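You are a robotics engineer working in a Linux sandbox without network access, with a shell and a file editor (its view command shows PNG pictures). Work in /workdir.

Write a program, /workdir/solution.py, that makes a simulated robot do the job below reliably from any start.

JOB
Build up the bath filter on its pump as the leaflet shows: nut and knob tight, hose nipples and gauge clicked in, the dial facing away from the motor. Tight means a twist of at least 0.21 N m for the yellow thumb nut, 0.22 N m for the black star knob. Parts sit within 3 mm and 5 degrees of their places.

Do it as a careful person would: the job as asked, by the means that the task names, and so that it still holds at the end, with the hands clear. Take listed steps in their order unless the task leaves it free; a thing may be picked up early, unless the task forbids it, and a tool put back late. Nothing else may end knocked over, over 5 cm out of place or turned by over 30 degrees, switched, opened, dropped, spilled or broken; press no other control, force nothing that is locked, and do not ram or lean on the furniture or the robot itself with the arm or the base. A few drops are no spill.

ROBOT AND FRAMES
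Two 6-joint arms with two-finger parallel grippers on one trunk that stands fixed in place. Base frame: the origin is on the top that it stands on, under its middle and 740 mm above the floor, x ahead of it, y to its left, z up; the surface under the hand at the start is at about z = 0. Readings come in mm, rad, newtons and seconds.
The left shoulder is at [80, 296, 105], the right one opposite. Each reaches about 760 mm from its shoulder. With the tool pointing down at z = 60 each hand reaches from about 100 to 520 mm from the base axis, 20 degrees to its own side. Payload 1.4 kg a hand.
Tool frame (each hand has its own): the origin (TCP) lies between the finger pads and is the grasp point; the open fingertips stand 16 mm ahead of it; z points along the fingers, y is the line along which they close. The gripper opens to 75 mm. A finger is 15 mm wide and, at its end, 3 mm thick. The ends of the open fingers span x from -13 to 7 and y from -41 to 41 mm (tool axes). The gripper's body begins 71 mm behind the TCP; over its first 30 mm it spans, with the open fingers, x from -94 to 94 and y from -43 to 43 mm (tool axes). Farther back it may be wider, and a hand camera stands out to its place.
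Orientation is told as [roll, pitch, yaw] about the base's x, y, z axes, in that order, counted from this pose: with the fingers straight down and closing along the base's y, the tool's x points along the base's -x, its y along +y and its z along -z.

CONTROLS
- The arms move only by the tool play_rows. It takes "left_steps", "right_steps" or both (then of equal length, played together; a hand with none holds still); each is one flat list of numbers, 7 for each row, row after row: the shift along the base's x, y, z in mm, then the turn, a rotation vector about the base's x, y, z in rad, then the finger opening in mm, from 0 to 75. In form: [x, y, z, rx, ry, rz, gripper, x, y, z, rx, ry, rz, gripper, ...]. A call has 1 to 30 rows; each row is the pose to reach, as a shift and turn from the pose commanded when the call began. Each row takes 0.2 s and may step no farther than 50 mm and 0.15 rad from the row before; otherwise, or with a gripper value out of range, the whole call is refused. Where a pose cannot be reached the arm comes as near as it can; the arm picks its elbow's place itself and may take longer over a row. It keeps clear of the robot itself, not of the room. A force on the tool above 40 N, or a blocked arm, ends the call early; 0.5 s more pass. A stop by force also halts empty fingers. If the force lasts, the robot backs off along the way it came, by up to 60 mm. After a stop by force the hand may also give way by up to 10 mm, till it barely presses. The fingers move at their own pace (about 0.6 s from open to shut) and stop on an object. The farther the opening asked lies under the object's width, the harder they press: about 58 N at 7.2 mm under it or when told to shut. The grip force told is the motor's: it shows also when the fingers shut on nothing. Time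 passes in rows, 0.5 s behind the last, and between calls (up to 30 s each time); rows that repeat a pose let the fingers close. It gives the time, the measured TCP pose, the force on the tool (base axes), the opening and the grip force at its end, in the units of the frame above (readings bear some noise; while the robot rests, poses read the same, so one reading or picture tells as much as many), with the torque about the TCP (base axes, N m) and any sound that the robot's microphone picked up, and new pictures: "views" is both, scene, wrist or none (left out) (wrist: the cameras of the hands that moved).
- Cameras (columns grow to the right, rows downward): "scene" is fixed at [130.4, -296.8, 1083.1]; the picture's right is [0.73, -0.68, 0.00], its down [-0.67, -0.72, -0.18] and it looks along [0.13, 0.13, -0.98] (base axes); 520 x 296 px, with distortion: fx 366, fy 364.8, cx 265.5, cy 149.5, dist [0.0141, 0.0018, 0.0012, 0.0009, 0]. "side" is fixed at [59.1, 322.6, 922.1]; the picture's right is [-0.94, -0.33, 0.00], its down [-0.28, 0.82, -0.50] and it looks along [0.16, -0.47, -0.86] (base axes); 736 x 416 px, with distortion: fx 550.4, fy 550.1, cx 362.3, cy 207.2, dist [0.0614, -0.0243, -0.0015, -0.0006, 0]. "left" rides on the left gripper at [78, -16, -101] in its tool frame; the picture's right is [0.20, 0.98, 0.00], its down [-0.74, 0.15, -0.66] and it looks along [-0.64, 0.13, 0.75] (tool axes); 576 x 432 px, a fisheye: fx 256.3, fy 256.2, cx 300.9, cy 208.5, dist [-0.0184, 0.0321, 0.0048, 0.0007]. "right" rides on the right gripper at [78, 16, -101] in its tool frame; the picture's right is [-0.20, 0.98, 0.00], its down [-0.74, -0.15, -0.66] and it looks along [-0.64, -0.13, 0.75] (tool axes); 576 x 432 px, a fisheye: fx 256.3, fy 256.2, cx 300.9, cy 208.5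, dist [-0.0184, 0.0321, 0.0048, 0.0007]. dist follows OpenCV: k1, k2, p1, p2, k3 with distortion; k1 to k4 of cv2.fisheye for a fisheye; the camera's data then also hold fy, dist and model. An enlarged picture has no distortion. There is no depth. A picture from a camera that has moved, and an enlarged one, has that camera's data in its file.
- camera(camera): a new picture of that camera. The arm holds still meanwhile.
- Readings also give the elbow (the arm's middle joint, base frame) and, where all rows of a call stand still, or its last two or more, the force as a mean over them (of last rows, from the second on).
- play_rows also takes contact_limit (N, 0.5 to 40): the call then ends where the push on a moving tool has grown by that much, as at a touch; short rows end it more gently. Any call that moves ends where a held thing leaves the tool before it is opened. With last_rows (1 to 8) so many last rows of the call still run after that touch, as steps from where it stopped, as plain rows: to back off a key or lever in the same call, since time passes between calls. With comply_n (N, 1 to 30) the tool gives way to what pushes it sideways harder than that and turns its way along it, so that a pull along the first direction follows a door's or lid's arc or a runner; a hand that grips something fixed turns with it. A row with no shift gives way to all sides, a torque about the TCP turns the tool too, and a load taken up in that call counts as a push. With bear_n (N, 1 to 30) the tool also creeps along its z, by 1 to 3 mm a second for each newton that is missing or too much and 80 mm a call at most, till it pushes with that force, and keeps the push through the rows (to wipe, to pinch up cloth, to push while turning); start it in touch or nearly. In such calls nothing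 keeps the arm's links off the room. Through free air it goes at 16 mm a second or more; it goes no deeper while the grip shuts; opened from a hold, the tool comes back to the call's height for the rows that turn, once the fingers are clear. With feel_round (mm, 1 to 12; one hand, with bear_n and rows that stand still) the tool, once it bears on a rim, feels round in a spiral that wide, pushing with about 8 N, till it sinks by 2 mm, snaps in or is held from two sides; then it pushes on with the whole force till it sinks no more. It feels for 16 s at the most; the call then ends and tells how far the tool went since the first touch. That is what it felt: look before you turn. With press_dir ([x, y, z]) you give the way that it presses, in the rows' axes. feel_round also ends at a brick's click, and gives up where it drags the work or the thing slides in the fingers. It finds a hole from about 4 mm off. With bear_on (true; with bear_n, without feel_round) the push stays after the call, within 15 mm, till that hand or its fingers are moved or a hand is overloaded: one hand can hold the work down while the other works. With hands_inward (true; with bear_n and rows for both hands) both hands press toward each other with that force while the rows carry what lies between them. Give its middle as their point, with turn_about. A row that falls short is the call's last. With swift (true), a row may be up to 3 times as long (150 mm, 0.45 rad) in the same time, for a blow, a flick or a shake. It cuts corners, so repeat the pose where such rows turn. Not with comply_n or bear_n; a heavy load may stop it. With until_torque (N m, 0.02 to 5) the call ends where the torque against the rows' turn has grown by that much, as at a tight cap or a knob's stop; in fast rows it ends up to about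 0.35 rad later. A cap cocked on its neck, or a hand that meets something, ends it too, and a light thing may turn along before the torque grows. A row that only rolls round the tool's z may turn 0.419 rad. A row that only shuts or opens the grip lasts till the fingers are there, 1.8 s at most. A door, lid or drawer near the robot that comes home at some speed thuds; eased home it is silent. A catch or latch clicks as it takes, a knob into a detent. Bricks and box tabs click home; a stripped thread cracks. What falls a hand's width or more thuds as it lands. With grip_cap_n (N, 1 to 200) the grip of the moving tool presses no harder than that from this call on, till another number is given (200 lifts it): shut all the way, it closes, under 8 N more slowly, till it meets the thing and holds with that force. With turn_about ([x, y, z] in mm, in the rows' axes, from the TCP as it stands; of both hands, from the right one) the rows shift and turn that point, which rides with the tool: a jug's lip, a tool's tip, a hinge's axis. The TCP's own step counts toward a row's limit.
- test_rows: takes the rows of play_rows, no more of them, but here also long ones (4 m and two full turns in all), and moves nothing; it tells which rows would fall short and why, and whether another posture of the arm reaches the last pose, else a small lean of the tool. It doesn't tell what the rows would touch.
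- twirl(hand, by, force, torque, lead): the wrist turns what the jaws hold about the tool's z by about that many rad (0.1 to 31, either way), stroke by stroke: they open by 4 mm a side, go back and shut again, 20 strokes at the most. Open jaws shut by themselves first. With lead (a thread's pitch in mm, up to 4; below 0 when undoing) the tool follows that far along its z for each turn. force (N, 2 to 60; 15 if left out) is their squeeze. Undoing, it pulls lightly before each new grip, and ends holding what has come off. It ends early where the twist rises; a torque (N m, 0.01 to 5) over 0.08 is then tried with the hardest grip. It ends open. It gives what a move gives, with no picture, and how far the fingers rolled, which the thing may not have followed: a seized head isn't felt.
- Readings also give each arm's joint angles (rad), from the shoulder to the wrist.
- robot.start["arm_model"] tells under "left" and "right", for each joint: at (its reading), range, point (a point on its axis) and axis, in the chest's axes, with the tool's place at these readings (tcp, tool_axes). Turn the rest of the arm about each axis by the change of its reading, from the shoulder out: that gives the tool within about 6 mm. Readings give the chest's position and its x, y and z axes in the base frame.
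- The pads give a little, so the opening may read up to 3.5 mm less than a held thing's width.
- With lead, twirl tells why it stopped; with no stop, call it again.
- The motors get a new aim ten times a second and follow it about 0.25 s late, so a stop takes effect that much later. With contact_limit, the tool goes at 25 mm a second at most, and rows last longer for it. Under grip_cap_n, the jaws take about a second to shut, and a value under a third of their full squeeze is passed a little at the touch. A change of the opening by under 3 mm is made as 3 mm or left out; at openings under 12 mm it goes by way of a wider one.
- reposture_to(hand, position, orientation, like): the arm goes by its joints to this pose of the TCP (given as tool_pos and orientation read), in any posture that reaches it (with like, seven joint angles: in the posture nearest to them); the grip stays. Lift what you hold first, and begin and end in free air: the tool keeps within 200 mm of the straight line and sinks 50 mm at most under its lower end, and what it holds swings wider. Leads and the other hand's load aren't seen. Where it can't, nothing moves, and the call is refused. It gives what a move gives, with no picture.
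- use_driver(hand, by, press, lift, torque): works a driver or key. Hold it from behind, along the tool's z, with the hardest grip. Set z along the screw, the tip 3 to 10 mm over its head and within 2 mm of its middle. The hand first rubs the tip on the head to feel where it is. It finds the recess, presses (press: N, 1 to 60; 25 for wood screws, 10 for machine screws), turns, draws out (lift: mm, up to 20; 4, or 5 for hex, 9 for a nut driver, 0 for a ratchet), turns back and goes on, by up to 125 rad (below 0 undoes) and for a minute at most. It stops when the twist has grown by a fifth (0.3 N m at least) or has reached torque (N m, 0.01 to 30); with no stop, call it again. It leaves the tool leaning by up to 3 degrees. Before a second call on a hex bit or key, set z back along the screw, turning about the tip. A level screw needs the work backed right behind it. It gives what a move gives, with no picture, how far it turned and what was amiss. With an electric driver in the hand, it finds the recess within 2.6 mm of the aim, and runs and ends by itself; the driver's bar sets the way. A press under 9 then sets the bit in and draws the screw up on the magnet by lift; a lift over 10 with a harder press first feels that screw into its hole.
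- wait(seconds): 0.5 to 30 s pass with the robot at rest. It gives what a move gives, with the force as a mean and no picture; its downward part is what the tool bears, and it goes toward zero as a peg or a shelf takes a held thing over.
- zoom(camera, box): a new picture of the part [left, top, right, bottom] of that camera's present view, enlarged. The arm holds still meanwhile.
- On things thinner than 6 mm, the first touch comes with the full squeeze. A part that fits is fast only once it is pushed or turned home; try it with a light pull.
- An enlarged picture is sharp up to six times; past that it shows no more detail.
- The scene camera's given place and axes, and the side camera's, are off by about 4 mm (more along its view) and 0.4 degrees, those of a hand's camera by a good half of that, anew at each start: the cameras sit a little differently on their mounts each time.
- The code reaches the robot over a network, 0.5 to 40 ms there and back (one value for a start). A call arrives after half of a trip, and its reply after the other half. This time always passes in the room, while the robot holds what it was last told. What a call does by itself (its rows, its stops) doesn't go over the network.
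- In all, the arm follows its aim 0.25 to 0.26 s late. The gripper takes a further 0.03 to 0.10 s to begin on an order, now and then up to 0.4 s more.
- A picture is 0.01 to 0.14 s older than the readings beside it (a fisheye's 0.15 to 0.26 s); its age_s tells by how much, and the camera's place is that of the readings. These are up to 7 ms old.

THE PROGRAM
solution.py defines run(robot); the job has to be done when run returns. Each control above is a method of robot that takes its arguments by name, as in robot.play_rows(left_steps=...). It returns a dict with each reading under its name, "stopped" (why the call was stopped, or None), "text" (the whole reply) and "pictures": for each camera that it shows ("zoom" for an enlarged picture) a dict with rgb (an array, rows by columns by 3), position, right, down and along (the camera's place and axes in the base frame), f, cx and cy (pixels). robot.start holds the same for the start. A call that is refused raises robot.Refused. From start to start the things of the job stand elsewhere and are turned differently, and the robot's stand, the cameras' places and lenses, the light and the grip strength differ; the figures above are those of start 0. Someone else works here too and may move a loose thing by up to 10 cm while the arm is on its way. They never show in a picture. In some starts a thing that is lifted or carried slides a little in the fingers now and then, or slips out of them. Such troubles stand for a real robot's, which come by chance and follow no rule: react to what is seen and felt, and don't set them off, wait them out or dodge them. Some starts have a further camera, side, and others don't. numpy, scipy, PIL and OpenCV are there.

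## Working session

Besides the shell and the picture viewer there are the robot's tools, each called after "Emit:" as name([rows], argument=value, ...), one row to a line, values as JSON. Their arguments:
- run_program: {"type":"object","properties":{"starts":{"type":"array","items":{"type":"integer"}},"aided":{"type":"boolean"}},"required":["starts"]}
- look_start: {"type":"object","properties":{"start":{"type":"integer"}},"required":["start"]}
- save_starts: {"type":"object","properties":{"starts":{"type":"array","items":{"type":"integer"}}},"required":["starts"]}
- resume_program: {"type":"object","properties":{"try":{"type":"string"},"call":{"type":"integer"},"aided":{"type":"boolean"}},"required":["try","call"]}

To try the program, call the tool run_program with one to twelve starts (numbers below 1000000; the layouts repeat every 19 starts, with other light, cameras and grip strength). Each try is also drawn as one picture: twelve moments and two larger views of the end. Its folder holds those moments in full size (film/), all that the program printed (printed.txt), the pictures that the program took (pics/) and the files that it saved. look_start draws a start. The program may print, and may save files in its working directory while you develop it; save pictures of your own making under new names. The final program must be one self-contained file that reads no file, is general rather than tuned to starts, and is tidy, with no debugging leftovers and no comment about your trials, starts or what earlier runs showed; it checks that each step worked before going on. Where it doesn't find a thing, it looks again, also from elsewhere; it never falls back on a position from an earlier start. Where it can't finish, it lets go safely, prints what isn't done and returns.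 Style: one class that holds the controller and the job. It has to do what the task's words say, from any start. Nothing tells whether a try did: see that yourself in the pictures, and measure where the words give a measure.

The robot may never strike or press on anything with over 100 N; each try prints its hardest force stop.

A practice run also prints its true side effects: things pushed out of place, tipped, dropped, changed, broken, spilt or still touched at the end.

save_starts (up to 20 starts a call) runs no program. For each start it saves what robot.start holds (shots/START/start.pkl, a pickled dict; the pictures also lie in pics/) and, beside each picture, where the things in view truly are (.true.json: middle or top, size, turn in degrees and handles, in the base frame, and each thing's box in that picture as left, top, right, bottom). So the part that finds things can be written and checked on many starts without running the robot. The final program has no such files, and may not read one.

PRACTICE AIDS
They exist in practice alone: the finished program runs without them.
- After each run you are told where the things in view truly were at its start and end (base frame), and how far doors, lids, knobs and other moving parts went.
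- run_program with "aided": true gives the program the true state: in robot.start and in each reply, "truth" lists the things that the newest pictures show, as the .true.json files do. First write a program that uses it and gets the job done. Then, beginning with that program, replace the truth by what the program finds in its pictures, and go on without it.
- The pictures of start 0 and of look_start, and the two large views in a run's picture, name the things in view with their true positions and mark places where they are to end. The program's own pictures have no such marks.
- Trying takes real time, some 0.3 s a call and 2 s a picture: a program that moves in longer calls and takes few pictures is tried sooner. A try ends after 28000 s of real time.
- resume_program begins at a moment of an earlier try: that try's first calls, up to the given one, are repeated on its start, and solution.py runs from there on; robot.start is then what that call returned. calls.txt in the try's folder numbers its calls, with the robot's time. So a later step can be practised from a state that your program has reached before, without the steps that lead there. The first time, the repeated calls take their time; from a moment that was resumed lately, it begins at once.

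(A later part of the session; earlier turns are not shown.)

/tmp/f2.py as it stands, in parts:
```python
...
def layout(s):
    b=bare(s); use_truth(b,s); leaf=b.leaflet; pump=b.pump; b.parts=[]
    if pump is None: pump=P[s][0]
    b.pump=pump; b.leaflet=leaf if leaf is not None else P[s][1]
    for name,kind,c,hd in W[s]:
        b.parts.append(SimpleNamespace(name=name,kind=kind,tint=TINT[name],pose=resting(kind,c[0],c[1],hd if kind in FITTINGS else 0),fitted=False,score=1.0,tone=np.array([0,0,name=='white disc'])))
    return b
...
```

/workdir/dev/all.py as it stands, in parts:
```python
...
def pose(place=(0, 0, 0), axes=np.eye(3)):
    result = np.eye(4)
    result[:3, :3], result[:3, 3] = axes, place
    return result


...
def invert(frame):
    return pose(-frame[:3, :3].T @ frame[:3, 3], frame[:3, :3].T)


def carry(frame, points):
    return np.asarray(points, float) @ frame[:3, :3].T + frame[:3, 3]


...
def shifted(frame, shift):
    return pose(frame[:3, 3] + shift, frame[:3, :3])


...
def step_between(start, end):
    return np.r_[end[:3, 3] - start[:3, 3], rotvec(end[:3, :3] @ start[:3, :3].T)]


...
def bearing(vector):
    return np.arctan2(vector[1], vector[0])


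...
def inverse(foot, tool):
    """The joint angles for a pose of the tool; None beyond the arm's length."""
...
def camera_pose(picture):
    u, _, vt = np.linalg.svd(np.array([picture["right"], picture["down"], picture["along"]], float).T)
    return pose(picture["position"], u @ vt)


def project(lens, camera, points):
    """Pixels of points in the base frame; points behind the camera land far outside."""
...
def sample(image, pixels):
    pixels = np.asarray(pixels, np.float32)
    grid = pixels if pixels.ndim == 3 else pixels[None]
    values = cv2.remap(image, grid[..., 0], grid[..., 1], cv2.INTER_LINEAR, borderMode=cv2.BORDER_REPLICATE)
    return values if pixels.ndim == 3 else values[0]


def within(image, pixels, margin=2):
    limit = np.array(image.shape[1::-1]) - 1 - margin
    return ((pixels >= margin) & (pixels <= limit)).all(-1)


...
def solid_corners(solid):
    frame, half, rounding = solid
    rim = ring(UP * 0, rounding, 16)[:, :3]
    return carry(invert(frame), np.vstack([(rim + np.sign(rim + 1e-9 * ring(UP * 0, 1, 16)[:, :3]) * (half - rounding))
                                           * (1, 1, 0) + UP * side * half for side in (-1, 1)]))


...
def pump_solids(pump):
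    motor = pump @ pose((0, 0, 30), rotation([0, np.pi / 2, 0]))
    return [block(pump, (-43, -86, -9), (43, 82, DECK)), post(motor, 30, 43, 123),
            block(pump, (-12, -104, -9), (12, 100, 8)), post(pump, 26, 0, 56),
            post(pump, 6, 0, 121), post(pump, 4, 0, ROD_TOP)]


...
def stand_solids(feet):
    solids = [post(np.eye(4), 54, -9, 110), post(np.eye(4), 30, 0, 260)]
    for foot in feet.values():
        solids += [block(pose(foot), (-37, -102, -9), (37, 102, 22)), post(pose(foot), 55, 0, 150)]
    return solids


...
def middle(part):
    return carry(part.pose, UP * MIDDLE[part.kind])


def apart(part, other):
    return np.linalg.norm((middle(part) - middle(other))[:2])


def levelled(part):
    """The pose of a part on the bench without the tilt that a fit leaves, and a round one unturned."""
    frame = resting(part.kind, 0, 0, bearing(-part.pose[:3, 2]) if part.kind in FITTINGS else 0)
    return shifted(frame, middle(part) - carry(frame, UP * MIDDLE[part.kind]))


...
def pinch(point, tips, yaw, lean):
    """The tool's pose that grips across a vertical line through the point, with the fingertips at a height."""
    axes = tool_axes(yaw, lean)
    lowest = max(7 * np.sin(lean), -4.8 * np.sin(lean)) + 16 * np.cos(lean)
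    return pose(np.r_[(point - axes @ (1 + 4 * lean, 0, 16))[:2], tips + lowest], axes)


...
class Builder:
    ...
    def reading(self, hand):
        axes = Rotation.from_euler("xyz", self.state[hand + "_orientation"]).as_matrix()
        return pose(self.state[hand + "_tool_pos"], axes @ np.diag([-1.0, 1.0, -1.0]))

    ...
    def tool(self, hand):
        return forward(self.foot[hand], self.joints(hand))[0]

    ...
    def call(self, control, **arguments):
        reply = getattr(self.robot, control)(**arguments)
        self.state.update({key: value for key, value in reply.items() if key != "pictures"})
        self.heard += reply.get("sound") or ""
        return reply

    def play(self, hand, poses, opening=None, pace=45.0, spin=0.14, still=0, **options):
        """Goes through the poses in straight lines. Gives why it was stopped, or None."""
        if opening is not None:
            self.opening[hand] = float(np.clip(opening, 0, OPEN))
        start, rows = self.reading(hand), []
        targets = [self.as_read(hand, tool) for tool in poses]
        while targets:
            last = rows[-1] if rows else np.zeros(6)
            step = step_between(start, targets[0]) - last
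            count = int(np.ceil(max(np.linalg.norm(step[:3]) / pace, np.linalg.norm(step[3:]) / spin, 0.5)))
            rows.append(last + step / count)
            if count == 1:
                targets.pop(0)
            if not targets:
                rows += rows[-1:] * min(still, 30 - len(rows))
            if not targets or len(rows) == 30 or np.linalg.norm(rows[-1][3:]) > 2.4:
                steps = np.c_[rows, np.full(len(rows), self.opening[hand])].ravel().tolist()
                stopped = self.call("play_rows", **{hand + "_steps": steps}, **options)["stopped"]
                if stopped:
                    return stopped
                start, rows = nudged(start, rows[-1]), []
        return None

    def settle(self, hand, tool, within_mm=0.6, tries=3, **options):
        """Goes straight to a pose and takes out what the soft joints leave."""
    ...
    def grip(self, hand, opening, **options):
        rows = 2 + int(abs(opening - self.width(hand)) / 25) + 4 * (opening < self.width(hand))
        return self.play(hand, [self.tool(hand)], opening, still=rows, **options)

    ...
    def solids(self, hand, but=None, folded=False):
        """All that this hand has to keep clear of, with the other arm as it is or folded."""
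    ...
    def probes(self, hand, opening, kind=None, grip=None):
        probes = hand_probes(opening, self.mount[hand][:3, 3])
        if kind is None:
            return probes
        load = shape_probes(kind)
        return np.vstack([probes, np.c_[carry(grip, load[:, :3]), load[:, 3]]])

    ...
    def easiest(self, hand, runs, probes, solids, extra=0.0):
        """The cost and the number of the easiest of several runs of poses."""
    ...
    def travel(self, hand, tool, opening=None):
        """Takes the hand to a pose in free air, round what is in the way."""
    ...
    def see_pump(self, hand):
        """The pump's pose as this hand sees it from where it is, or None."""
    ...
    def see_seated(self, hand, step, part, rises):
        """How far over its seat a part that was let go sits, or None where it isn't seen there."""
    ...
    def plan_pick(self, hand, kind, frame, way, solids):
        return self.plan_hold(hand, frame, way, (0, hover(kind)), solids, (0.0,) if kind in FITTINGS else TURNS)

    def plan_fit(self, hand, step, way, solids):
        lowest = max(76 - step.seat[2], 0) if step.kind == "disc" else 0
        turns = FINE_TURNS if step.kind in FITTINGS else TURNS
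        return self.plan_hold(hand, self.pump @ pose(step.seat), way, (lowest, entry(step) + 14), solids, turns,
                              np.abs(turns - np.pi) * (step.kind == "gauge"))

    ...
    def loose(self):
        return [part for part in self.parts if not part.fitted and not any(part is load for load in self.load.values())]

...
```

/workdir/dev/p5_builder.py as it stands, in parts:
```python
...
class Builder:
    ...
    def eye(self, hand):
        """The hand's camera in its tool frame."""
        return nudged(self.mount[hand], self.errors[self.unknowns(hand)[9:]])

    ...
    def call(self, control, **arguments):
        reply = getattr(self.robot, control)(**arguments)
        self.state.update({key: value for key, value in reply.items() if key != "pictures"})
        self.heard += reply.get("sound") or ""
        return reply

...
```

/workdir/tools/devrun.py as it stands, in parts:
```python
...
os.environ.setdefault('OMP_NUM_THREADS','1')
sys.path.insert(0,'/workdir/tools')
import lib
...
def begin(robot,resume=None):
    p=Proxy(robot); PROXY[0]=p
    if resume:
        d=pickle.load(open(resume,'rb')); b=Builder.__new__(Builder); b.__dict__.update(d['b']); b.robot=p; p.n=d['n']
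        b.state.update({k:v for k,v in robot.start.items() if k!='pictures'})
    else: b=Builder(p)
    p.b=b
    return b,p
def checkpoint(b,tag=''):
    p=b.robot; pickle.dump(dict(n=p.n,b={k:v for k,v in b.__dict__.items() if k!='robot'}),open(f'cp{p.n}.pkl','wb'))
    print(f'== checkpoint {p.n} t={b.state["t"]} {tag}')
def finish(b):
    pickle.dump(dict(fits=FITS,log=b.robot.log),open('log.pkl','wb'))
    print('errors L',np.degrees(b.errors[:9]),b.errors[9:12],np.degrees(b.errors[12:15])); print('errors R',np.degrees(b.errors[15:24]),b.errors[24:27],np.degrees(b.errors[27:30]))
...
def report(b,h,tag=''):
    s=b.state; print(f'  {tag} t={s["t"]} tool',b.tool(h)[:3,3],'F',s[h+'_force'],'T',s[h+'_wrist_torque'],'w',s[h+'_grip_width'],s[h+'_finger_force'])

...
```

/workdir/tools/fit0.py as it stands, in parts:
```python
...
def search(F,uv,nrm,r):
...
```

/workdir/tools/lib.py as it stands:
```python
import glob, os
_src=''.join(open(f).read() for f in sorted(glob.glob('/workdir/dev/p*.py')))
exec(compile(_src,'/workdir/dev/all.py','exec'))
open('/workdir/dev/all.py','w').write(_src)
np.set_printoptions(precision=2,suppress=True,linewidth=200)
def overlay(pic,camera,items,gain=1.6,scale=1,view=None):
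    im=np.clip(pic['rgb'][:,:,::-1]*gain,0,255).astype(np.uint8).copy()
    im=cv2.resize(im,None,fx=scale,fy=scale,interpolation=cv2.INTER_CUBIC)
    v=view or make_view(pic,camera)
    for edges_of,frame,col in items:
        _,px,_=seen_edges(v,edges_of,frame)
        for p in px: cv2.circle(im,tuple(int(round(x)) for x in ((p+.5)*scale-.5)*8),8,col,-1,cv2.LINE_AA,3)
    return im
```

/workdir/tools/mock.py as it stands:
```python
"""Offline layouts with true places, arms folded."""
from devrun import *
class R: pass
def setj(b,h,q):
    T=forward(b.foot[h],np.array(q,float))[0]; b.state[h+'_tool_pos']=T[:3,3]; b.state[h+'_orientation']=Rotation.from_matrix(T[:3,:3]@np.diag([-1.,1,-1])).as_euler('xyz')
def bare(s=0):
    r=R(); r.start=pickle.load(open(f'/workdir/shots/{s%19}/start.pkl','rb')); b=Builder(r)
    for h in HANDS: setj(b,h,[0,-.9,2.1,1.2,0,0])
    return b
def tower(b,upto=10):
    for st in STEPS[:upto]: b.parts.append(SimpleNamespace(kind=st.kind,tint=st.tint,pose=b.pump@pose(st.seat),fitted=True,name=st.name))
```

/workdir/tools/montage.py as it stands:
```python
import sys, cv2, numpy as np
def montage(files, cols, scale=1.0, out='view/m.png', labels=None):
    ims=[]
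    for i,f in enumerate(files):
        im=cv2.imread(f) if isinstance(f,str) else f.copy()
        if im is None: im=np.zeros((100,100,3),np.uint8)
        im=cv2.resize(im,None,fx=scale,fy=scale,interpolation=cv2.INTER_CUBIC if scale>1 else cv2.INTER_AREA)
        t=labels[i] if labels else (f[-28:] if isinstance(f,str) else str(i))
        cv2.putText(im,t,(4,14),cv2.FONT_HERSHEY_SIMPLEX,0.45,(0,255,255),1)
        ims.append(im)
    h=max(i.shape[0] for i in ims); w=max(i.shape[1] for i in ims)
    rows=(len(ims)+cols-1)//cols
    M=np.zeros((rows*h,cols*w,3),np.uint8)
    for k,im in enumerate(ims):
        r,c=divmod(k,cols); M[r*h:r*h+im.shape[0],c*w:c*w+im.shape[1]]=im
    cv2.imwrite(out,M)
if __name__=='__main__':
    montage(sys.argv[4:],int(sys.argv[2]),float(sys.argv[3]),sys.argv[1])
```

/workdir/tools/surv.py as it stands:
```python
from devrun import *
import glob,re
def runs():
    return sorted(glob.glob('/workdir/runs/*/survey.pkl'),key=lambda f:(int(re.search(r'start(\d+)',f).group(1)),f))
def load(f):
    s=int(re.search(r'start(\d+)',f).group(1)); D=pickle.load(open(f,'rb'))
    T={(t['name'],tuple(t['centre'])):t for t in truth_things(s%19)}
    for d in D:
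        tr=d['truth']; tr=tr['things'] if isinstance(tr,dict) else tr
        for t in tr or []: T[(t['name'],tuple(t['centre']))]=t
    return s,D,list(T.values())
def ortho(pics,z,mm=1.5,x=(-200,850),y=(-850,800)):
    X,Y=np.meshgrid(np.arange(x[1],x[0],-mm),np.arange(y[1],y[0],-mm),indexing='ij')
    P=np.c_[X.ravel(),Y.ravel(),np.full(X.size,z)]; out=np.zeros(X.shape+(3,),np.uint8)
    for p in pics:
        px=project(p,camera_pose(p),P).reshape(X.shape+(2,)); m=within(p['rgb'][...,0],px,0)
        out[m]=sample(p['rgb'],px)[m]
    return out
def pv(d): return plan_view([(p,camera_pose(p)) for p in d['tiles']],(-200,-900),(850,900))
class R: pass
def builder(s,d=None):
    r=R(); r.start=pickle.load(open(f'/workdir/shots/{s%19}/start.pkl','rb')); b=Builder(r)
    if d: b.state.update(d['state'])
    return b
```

View /workdir/view/m.png

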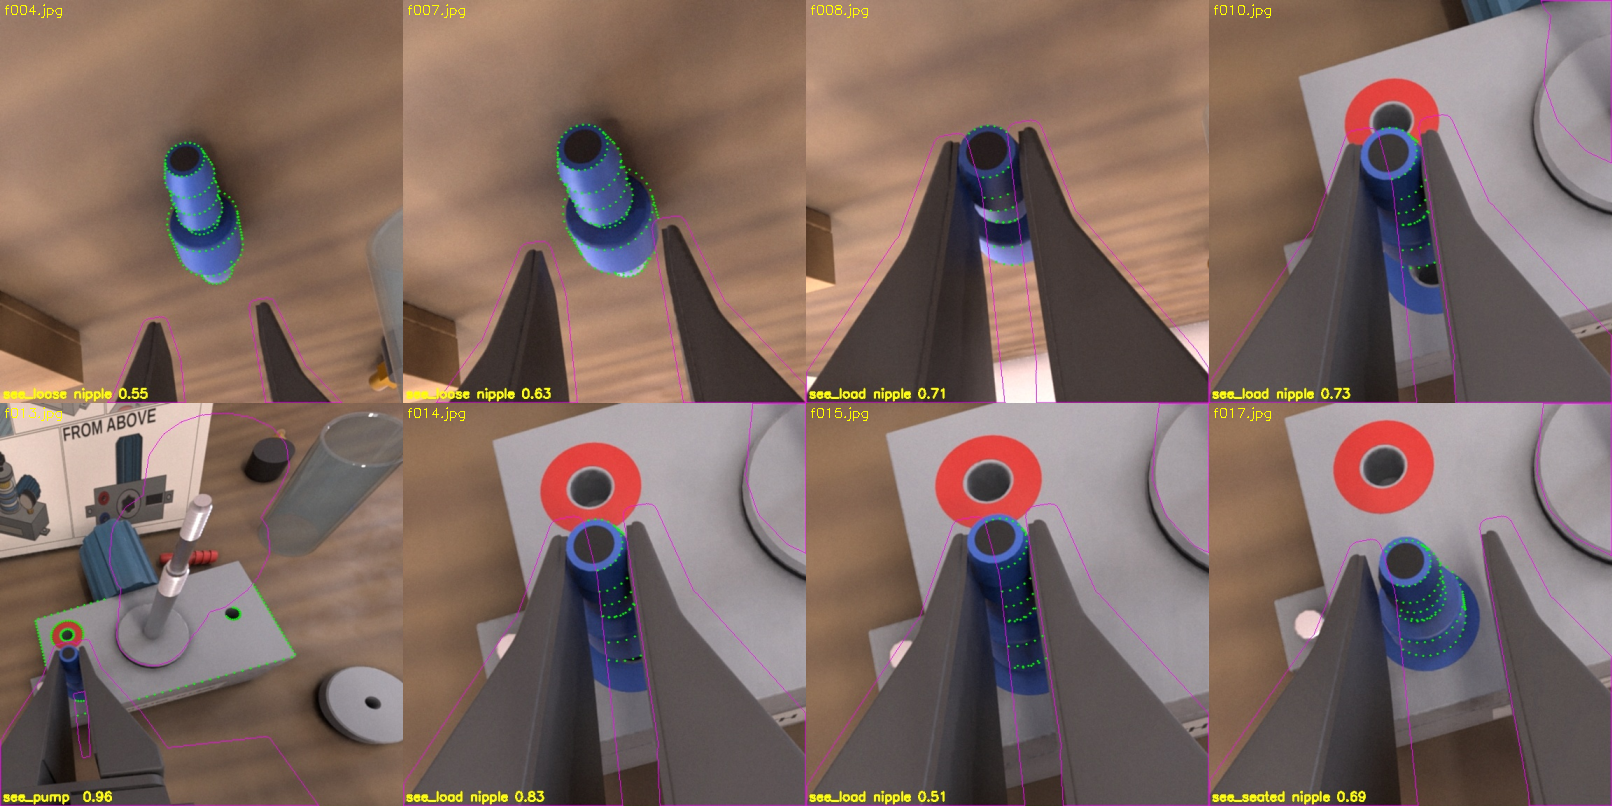

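```bash
cd /workdir; cat > solution.py <<'E'
import sys; sys.path.insert(0,'/workdir/tools')
from devrun import *
import traceback
def run(robot):
    b,p=begin(robot,'/workdir/runs/020_start11/cp96.pkl')
    try:
        h='right'; st=STEPS[11]; part=[q for q in b.loose() if q.kind=='nipple' and q.tint=='blue'][0]
        seat=b.pump@pose(st.seat); opts=[(y,l) for y in TURNS for l in (0,10,20)]
        runs=[[pinch(seat[:3,3],seat[2,3]+43+r,y,l*DEG) for r in (0,30)] for y,l in opts]
        c,k=b.easiest(h,runs,b.probes(h,23),b.solids(h,part),[abs(l-10)/5 for y,l in opts]); print(c,np.degrees(opts[k][0]),opts[k][1])
        y,l=opts[k]
        b.travel(h,runs[k][1],23); b.see_pump(h); print('seated',b.see_seated(h,st,part,(2,)))
        b.settle(h,pinch(part.pose[:3,3],seat[2,3]+58,y,l*DEG)); print('seated',b.see_seated(h,st,part,(2,)))
        b.settle(h,pinch(part.pose[:3,3],seat[2,3]+44,y,l*DEG),pace=10); b.grip(h,0,grip_cap_n=40); report(b,h); checkpoint(b)
        T0=b.tool(h); R0=b.reading(h); q0=inverse(b.foot[h],R0)
        for k in range(14):
            r=b.call('play_rows',right_steps=[0,0,-1.0,0,0,0,0]*3)
            d=step_between(T0,b.tool(h)); qc=inverse(b.foot[h],shifted(R0,-UP*(k+1))); q=inverse(b.foot[h],b.reading(h))
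            print(k+1,d[:3],np.degrees(d[3:]),'F',r[h+'_force'],'T',r[h+'_wrist_torque'],'dq',np.degrees(qc-q),r.get('sound'))
            if 'click' in r['text'].lower(): print(r['text']); print(list(r)); break
        b.play(h,[b.tool(h)],still=2); report(b,h)
        for k in range(4):
            r=b.call('play_rows',right_steps=[0,0,1.5,0,0,0,0]*3); d=step_between(T0,b.tool(h)); print('pull',d[:3],r[h+'_force'],r.get('sound'))
        b.play(h,[b.tool(h)],still=2)
        b.grip(h,23); b.play(h,[shifted(b.tool(h),UP*25)],still=2); print('seated',b.see_seated(h,st,part,(0,)))
    except Exception: traceback.print_exc(file=sys.stdout)
    finish(b)
E
```

```text
(no output)
```

Emit:
resume_program(try="020_start11", call=96)

```text
start 11: the program ran to its end; ended at 139 s after 34 calls; force stops 0; side effects: none; picture: runs/021_start11/film.png
truly, at the start (base frame, mm): blue filter grid middle [228.0, 17.0, 4.0], turned 136.0 degrees; white filter disc middle [50.0, 98.0, 4.0], turned 112.0 degrees; blue filter grid middle [147.0, -133.0, 4.0], turned -163.0 degrees; black carbon disc middle [361.0, 108.0, 4.0], turned 137.0 degrees; blue filter grid middle [223.0, 107.0, 4.0], turned -160.0 degrees; steel press plate middle [325.0, -11.0, 4.0], turned -67.0 degrees; clear filter sleeve middle [374.0, -386.0, 40.0], turned -19.0 degrees; grey filter lid middle [198.0, -347.0, 7.0], turned 61.0 degrees; yellow thumb nut middle [180.0, -63.0, 7.0], turned 163.0 degrees; black star knob middle [195.0, -429.0, 15.0], turned 127.0 degrees; red hose nipple middle [374.0, -277.0, 9.0], turned -22.0 degrees; blue hose nipple middle [307.0, -451.0, 9.0], turned 168.0 degrees; pressure gauge middle [477.0, -414.0, 10.0], turned -132.0 degrees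; filter leaflet middle [545.0, -111.0, 133.0], turned -99.0 degrees; fittings holder middle [278.0, -555.0, 12.0], turned -90.0 degrees; green lens middle [328.0, -713.0, 23.0], turned -90.0 degrees
truly, at the end (base frame, mm): blue filter grid middle [228.0, 17.0, 4.0], turned 136.0 degrees; white filter disc middle [50.0, 98.0, 4.0], turned 112.0 degrees; blue filter grid middle [147.0, -133.0, 4.0], turned -163.0 degrees; black carbon disc middle [361.0, 108.0, 4.0], turned 137.0 degrees; blue filter grid middle [223.0, 107.0, 4.0], turned -160.0 degrees; steel press plate middle [325.0, -11.0, 4.0], turned -67.0 degrees; clear filter sleeve middle [374.0, -386.0, 40.0], turned -19.0 degrees; grey filter lid middle [198.0, -347.0, 7.0], turned 61.0 degrees; yellow thumb nut middle [180.0, -63.0, 7.0], turned 163.0 degrees; black star knob middle [195.0, -429.0, 15.0], turned 127.0 degrees; red hose nipple middle [374.0, -277.0, 9.0], turned -22.0 degrees; blue hose nipple middle [262.0, -140.0, 62.0], turned -170.0 degrees; pressure gauge middle [477.0, -414.0, 10.0], turned -132.0 degrees; filter leaflet middle [545.0, -111.0, 133.0], turned -99.0 degrees; fittings holder middle [278.0, -555.0, 12.0], turned -90.0 degrees
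6.74 -144.38   95.4 ] F [0.1, -0.1, -0.3] T [0.01, 0.01, 0.02] w 11.0 34.5
== checkpoint 107 t=112.5 
1 [-0.1 -0.  -0.3] [-0. -0. -0.] F [1.3, 1.0, 4.1] T [-0.01, 0.06, -0.01] dq [-0.01  0.03  0.13 -0.16 -0.   -0.01] None
2 [-0.2 -0.2 -0.6] [0. 0. 0.] F [2.4, 1.6, 7.2] T [-0.02, 0.08, -0.01] dq [ 0.    0.1   0.23 -0.33  0.    0.  ] None
3 [-0.2 -0.2 -0.6] [0. 0. 0.] F [2.3, 2.2, 7.3] T [-0.01, 0.07, 0.01] dq [ 0.    0.12  0.43 -0.56  0.    0.  ] None
4 [-0.29 -0.3  -0.91] [ 0.   -0.11 -0.02] F [2.0, 0.9, 9.6] T [-0.04, 0.08, 0.0] dq [-0.04  0.25  0.47 -0.63 -0.08 -0.05] None
5 [-0.3  -0.39 -1.13] [ 0.12 -0.17 -0.03] F [2.0, 0.4, 13.8] T [-0.06, 0.07, 0.0] dq [ 0.01  0.4   0.51 -0.71 -0.03 -0.02] None
6 [-0.1  -0.49 -1.64] [ 0.12 -0.28 -0.06] F [1.0, 1.4, 16.4] T [-0.09, 0.11, -0.02] dq [ 0.01  0.48  0.55 -0.74 -0.1  -0.04] None
7 [-0.01 -0.59 -2.03] [ 0.12 -0.17 -0.03] F [-1.2, -0.7, 19.0] T [-0.03, 0.09, 0.01] dq [ 0.08  0.41  0.76 -0.97 -0.02  0.05] None
8 [-0.29 -0.39 -2.14] [ 0.12 -0.29 -0.06] F [-3.0, -1.5, 18.9] T [-0.03, 0.07, -0.03] dq [-0.04  0.54  0.83 -1.08 -0.11 -0.08] None
   [116] TEXT heard: snap
9 [-0.79 -0.69 -2.86] [ 0.23 -0.29 -0.17] F [-0.6, 0.4, 21.0] T [-0.15, 0.05, -0.02] dq [-0.    0.75  0.71 -1.08 -0.04 -0.18] None
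10 [-0.51 -0.99 -3.73] [ 0.12 -0.17 -0.15] F [-0.6, -0.3, 22.2] T [-0.12, 0.13, 0.01] dq [ 0.08  0.6   0.88 -1.27 -0.03 -0.07] None
11 [-0.91 -0.99 -4.54] [ 0.12 -0.17 -0.15] F [-1.2, 1.0, 23.3] T [-0.27, 0.13, -0.01] dq [ 0.02  0.68  0.85 -1.31 -0.04 -0.12] None
12 [-1.21 -1.29 -5.54] [ 0.12 -0.17 -0.15] F [-1.5, -0.1, 23.2] T [-0.15, 0.11, -0.02] dq [ 0.03  0.78  0.76 -1.32 -0.04 -0.12] None
13 [-1.29 -1.1  -6.25] [ 0.11 -0.29 -0.17] F [-1.7, -0.5, 23.5] T [-0.13, 0.22, 0.04] dq [-0.07  0.87  0.74 -1.29 -0.13 -0.23] None
14 [-2.   -1.5  -6.83] [-0.   -0.18 -0.26] F [-1.7, 0.2, 24.4] T [-0.13, 0.15, 0.01] dq [-0.11  0.91  0.8  -1.53 -0.16 -0.36] None
   t=129.7 tool [ 254.84 -145.78   88.57] F [-1.6, 0.9, 23.7] T [-0.18, 0.12, 0.0] w 11.0 34.1
pull [-0.98 -0.4  -5.96] [-2.3, -0.7, 23.1] None
pull [-1.06  0.09 -4.75] [-1.8, -1.5, 20.8] None
pull [-0.58 -0.1  -3.64] [-3.4, -0.8, 19.8] None
pull [-0.58 -0.39 -3.27] [-0.4, 0.9, 18.2] None
   [130] fit3 see_seated nipple step [-0.01 -0.26  0.88] [ 1.21 -0.11  0.  ] sup 0.73 n 93 sur 1.6
seated 0.8767179087146388
errors L [0. 0. 0. 0. 0. 0. 0. 0. 0.] [0. 0. 0.] [0. 0. 0.]
errors R [-0.38 -0.78  0.75  1.4   0.67 -0.39  0.01  0.01 -0.39] [ 3.39 -0.65 -1.63] [-0.16 -0.09  0.05]
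```

```bash
cd /workdir; python3 - <<'E'
import pickle
L=pickle.load(open('runs/021_start11/log.pkl','rb'))['log']
for n,name,k,r in L:
    if 'snap' in r['text']: print({a:b for a,b in r.items() if a!='text' and 'left' not in a and 'right' not in a}); print(r['text'][-300:])
E
cat > /tmp/f3.py <<'E'
import sys; sys.path.insert(0,'/tmp'); sys.path.insert(0,'/workdir/tools')
from f2 import *
for s,i in ((0,6),(3,12),(5,12),(7,10),(10,10),(10,11),(12,11)):
    b=layout(s); st=STEPS[i]
    keep=[q for q in b.parts if (q.kind,q.tint) in [(t.kind,t.tint) for t in STEPS[i:]]]; b.parts=keep; tower(b,i)
    part=[q for q in b.parts if (q.kind,q.tint)==(st.kind,st.tint) and not q.fitted][0]
    m=middle(part)
    print(s,st.name,m[:2],'pumpframe',carry(invert(b.pump),m)[:2],'plug heading',round(np.degrees(bearing(-part.pose[:3,2]))),[(h[0],round(np.linalg.norm((m-b.foot[h])[:2])),round(np.degrees(bearing(m-b.foot[h])))) for h in HANDS],'near',[(q.kind,round(apart(q,part))) for q in b.loose() if q is not part and apart(q,part)<90], 'leaflet',carry(invert(b.leaflet),m)[:2])
    for h in HANDS:
        S=b.solids(h,part,folded=True)
        print('   ',h,[(w.lean,round(c,1)) for w in TO_CARRY[st.kind] for c in [b.plan_pick(h,st.kind,levelled(part),w,S)[0]] if c<np.inf], 'fit',[round(b.plan_fit(h,st,w,S)[0],1) for w in TO_FIT[st.kind]])
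E
export OMP_NUM_THREADS=1 OPENBLAS_NUM_THREADS=1; python3 /tmp/f3.py | sed 's/np.float64//g'
```

```text
{'stopped': None, 't': 122.8, 'chest position': [-0.2, 0.1, 105.1], 'chest axes': [[1.0, 0.0, 0.0002], [0.0, 1.0, -0.0001], [-0.0002, 0.0001, 1.0]], 'heard': 'snap'}
 34.4
right_joint angles: [0.721, -0.075, 0.0, 2.007, 1.058, 1.429, -0.843]
right_elbow: [60.0, -299.8, 368.0]
right joints allow a turn about the tool's z of: [3.142, -1.222]
chest position: [-0.2, 0.1, 105.1]
chest axes: [[1.0, 0.0, 0.0002], [0.0, 1.0, -0.0001], [-0.0002, 0.0001, 1.0]]
heard: snap
0 thumb nut [362. -64.] pumpframe [ 77.73 -51.65] plug heading -180 [('l', 473, -50), ('r', 383, 38)] near [] leaflet [-107.47   14.76]
    left [] fit [inf, (2.7), (2.4)]
    right [] fit [(3.1), (2.4), (2.4)]
3 red nipple [364. 133.] pumpframe [ 82.96 -64.67] plug heading 130 [('l', 347, -29), ('r', 529, 55)] near [] leaflet [-96.45 -90.39]
    left [] fit [(0.6), (0.5)]
    right [] fit [inf, inf]
5 red nipple [ 117. -406.] pumpframe [-166. -206.] plug heading -110 [('l', 708, -85), ('r', 120, -62)] near [] leaflet [-366.58 -190.  ]
    left [] fit [(1.0), (1.1)]
    right [] fit [(8.5), (5.6)]
7 gauge [768. 232.] pumpframe [ 199. -418.] plug heading -60 [('l', 711, -5), ('r', 886, 37)] near [] leaflet [  13.33 -351.69]
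    left [] fit [(5.0), (5.0)]
    right [] fit [(7.0), (7.1)]
10 gauge [416.  95.] pumpframe [ 83. -55.] plug heading -165 [('l', 411, -30), ('r', 532, 48)] near [] leaflet [-131.79  -66.92]
    left [] fit [(4.9), (4.7)]
    right [] fit [(2.1), (2.0)]
10 blue nipple [275. 129.] pumpframe [-58. -21.] plug heading 75 [('l', 275, -38), ('r', 480, 63)] near [('nipple', 73)] leaflet [-273.14  -34.44]
    left [] fit [(0.5), (0.5)]
    right [] fit [(7.5), inf]
12 blue nipple [ 214. -252.] pumpframe [-69. -52.] plug heading -90 [('l', 573, -74), ('r', 161, 17)] near [] leaflet [-266.47  -64.35]
    left [] fit [(1.9), (1.0)]
    right [] fit [(0.6), (0.5)]
```

```bash
cd /workdir; sed -i 's/reply.get("sound")/reply.get("heard")/' dev/p5_builder.py; cat > /tmp/f4.py <<'E'
import sys; sys.path.insert(0,'/tmp'); sys.path.insert(0,'/workdir/tools')
from surv import *
from montage import montage
P=pickle.load(open('/tmp/pl.pkl','rb'))
ims=[];labs=[]
for f in runs():
    s=int(re.search(r'start(\d+)',f).group(1))
    if s not in (0,3,10,12,5,7): continue
    _,D,T=load(f); d=D[1]; pump=P[s][0]
    c={5:(117,-380,0),7:(740,232,0)}.get(s,carry(pump,(20,-20,20)))
    best=max(d['tiles'],key=lambda p:min(np.r_[project(p,camera_pose(p),c)[0],np.array(p['rgb'].shape[1::-1])-project(p,camera_pose(p),c)[0]]))
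    U,V=np.meshgrid(np.arange(-130,130,.5),np.arange(130,-130,-.5)); R_=pump[:3,:3]
    Pn=np.array(c)+np.c_[U.ravel(),V.ravel(),0*U.ravel()]@R_.T
    out=np.zeros(U.shape+(3,),np.uint8)
    for p in d['tiles']:
        px=project(p,camera_pose(p),Pn).reshape(U.shape+(2,)); m=within(p['rgb'][...,0],px,0); out[m]=sample(p['rgb'],px)[m]
    im=np.clip(out[...,::-1]*1.5,0,255).astype(np.uint8).copy(); eye=camera_pose(best)[:3,3]
    for sol in pump_solids(pump)[:3]+stand_solids({'r':np.array([60,-300,0.])})[2:]:
        C=solid_corners(sol); C=eye+(C-eye)*((c[2]-eye[2])/(C[:,2]-eye[2]))[:,None]; L=(C-c)@R_
        cv2.polylines(im,[cv2.convexHull(np.c_[(L[:,0]+130)*2,(130-L[:,1])*2].astype(np.int32))],True,(0,255,0),1)
    ims.append(im); labs.append(str(s))
montage(ims,3,1,'/workdir/view/m.png',labs)
E
export OMP_NUM_THREADS=1; python3 /tmp/f4.py
```

```text
(no output)
```

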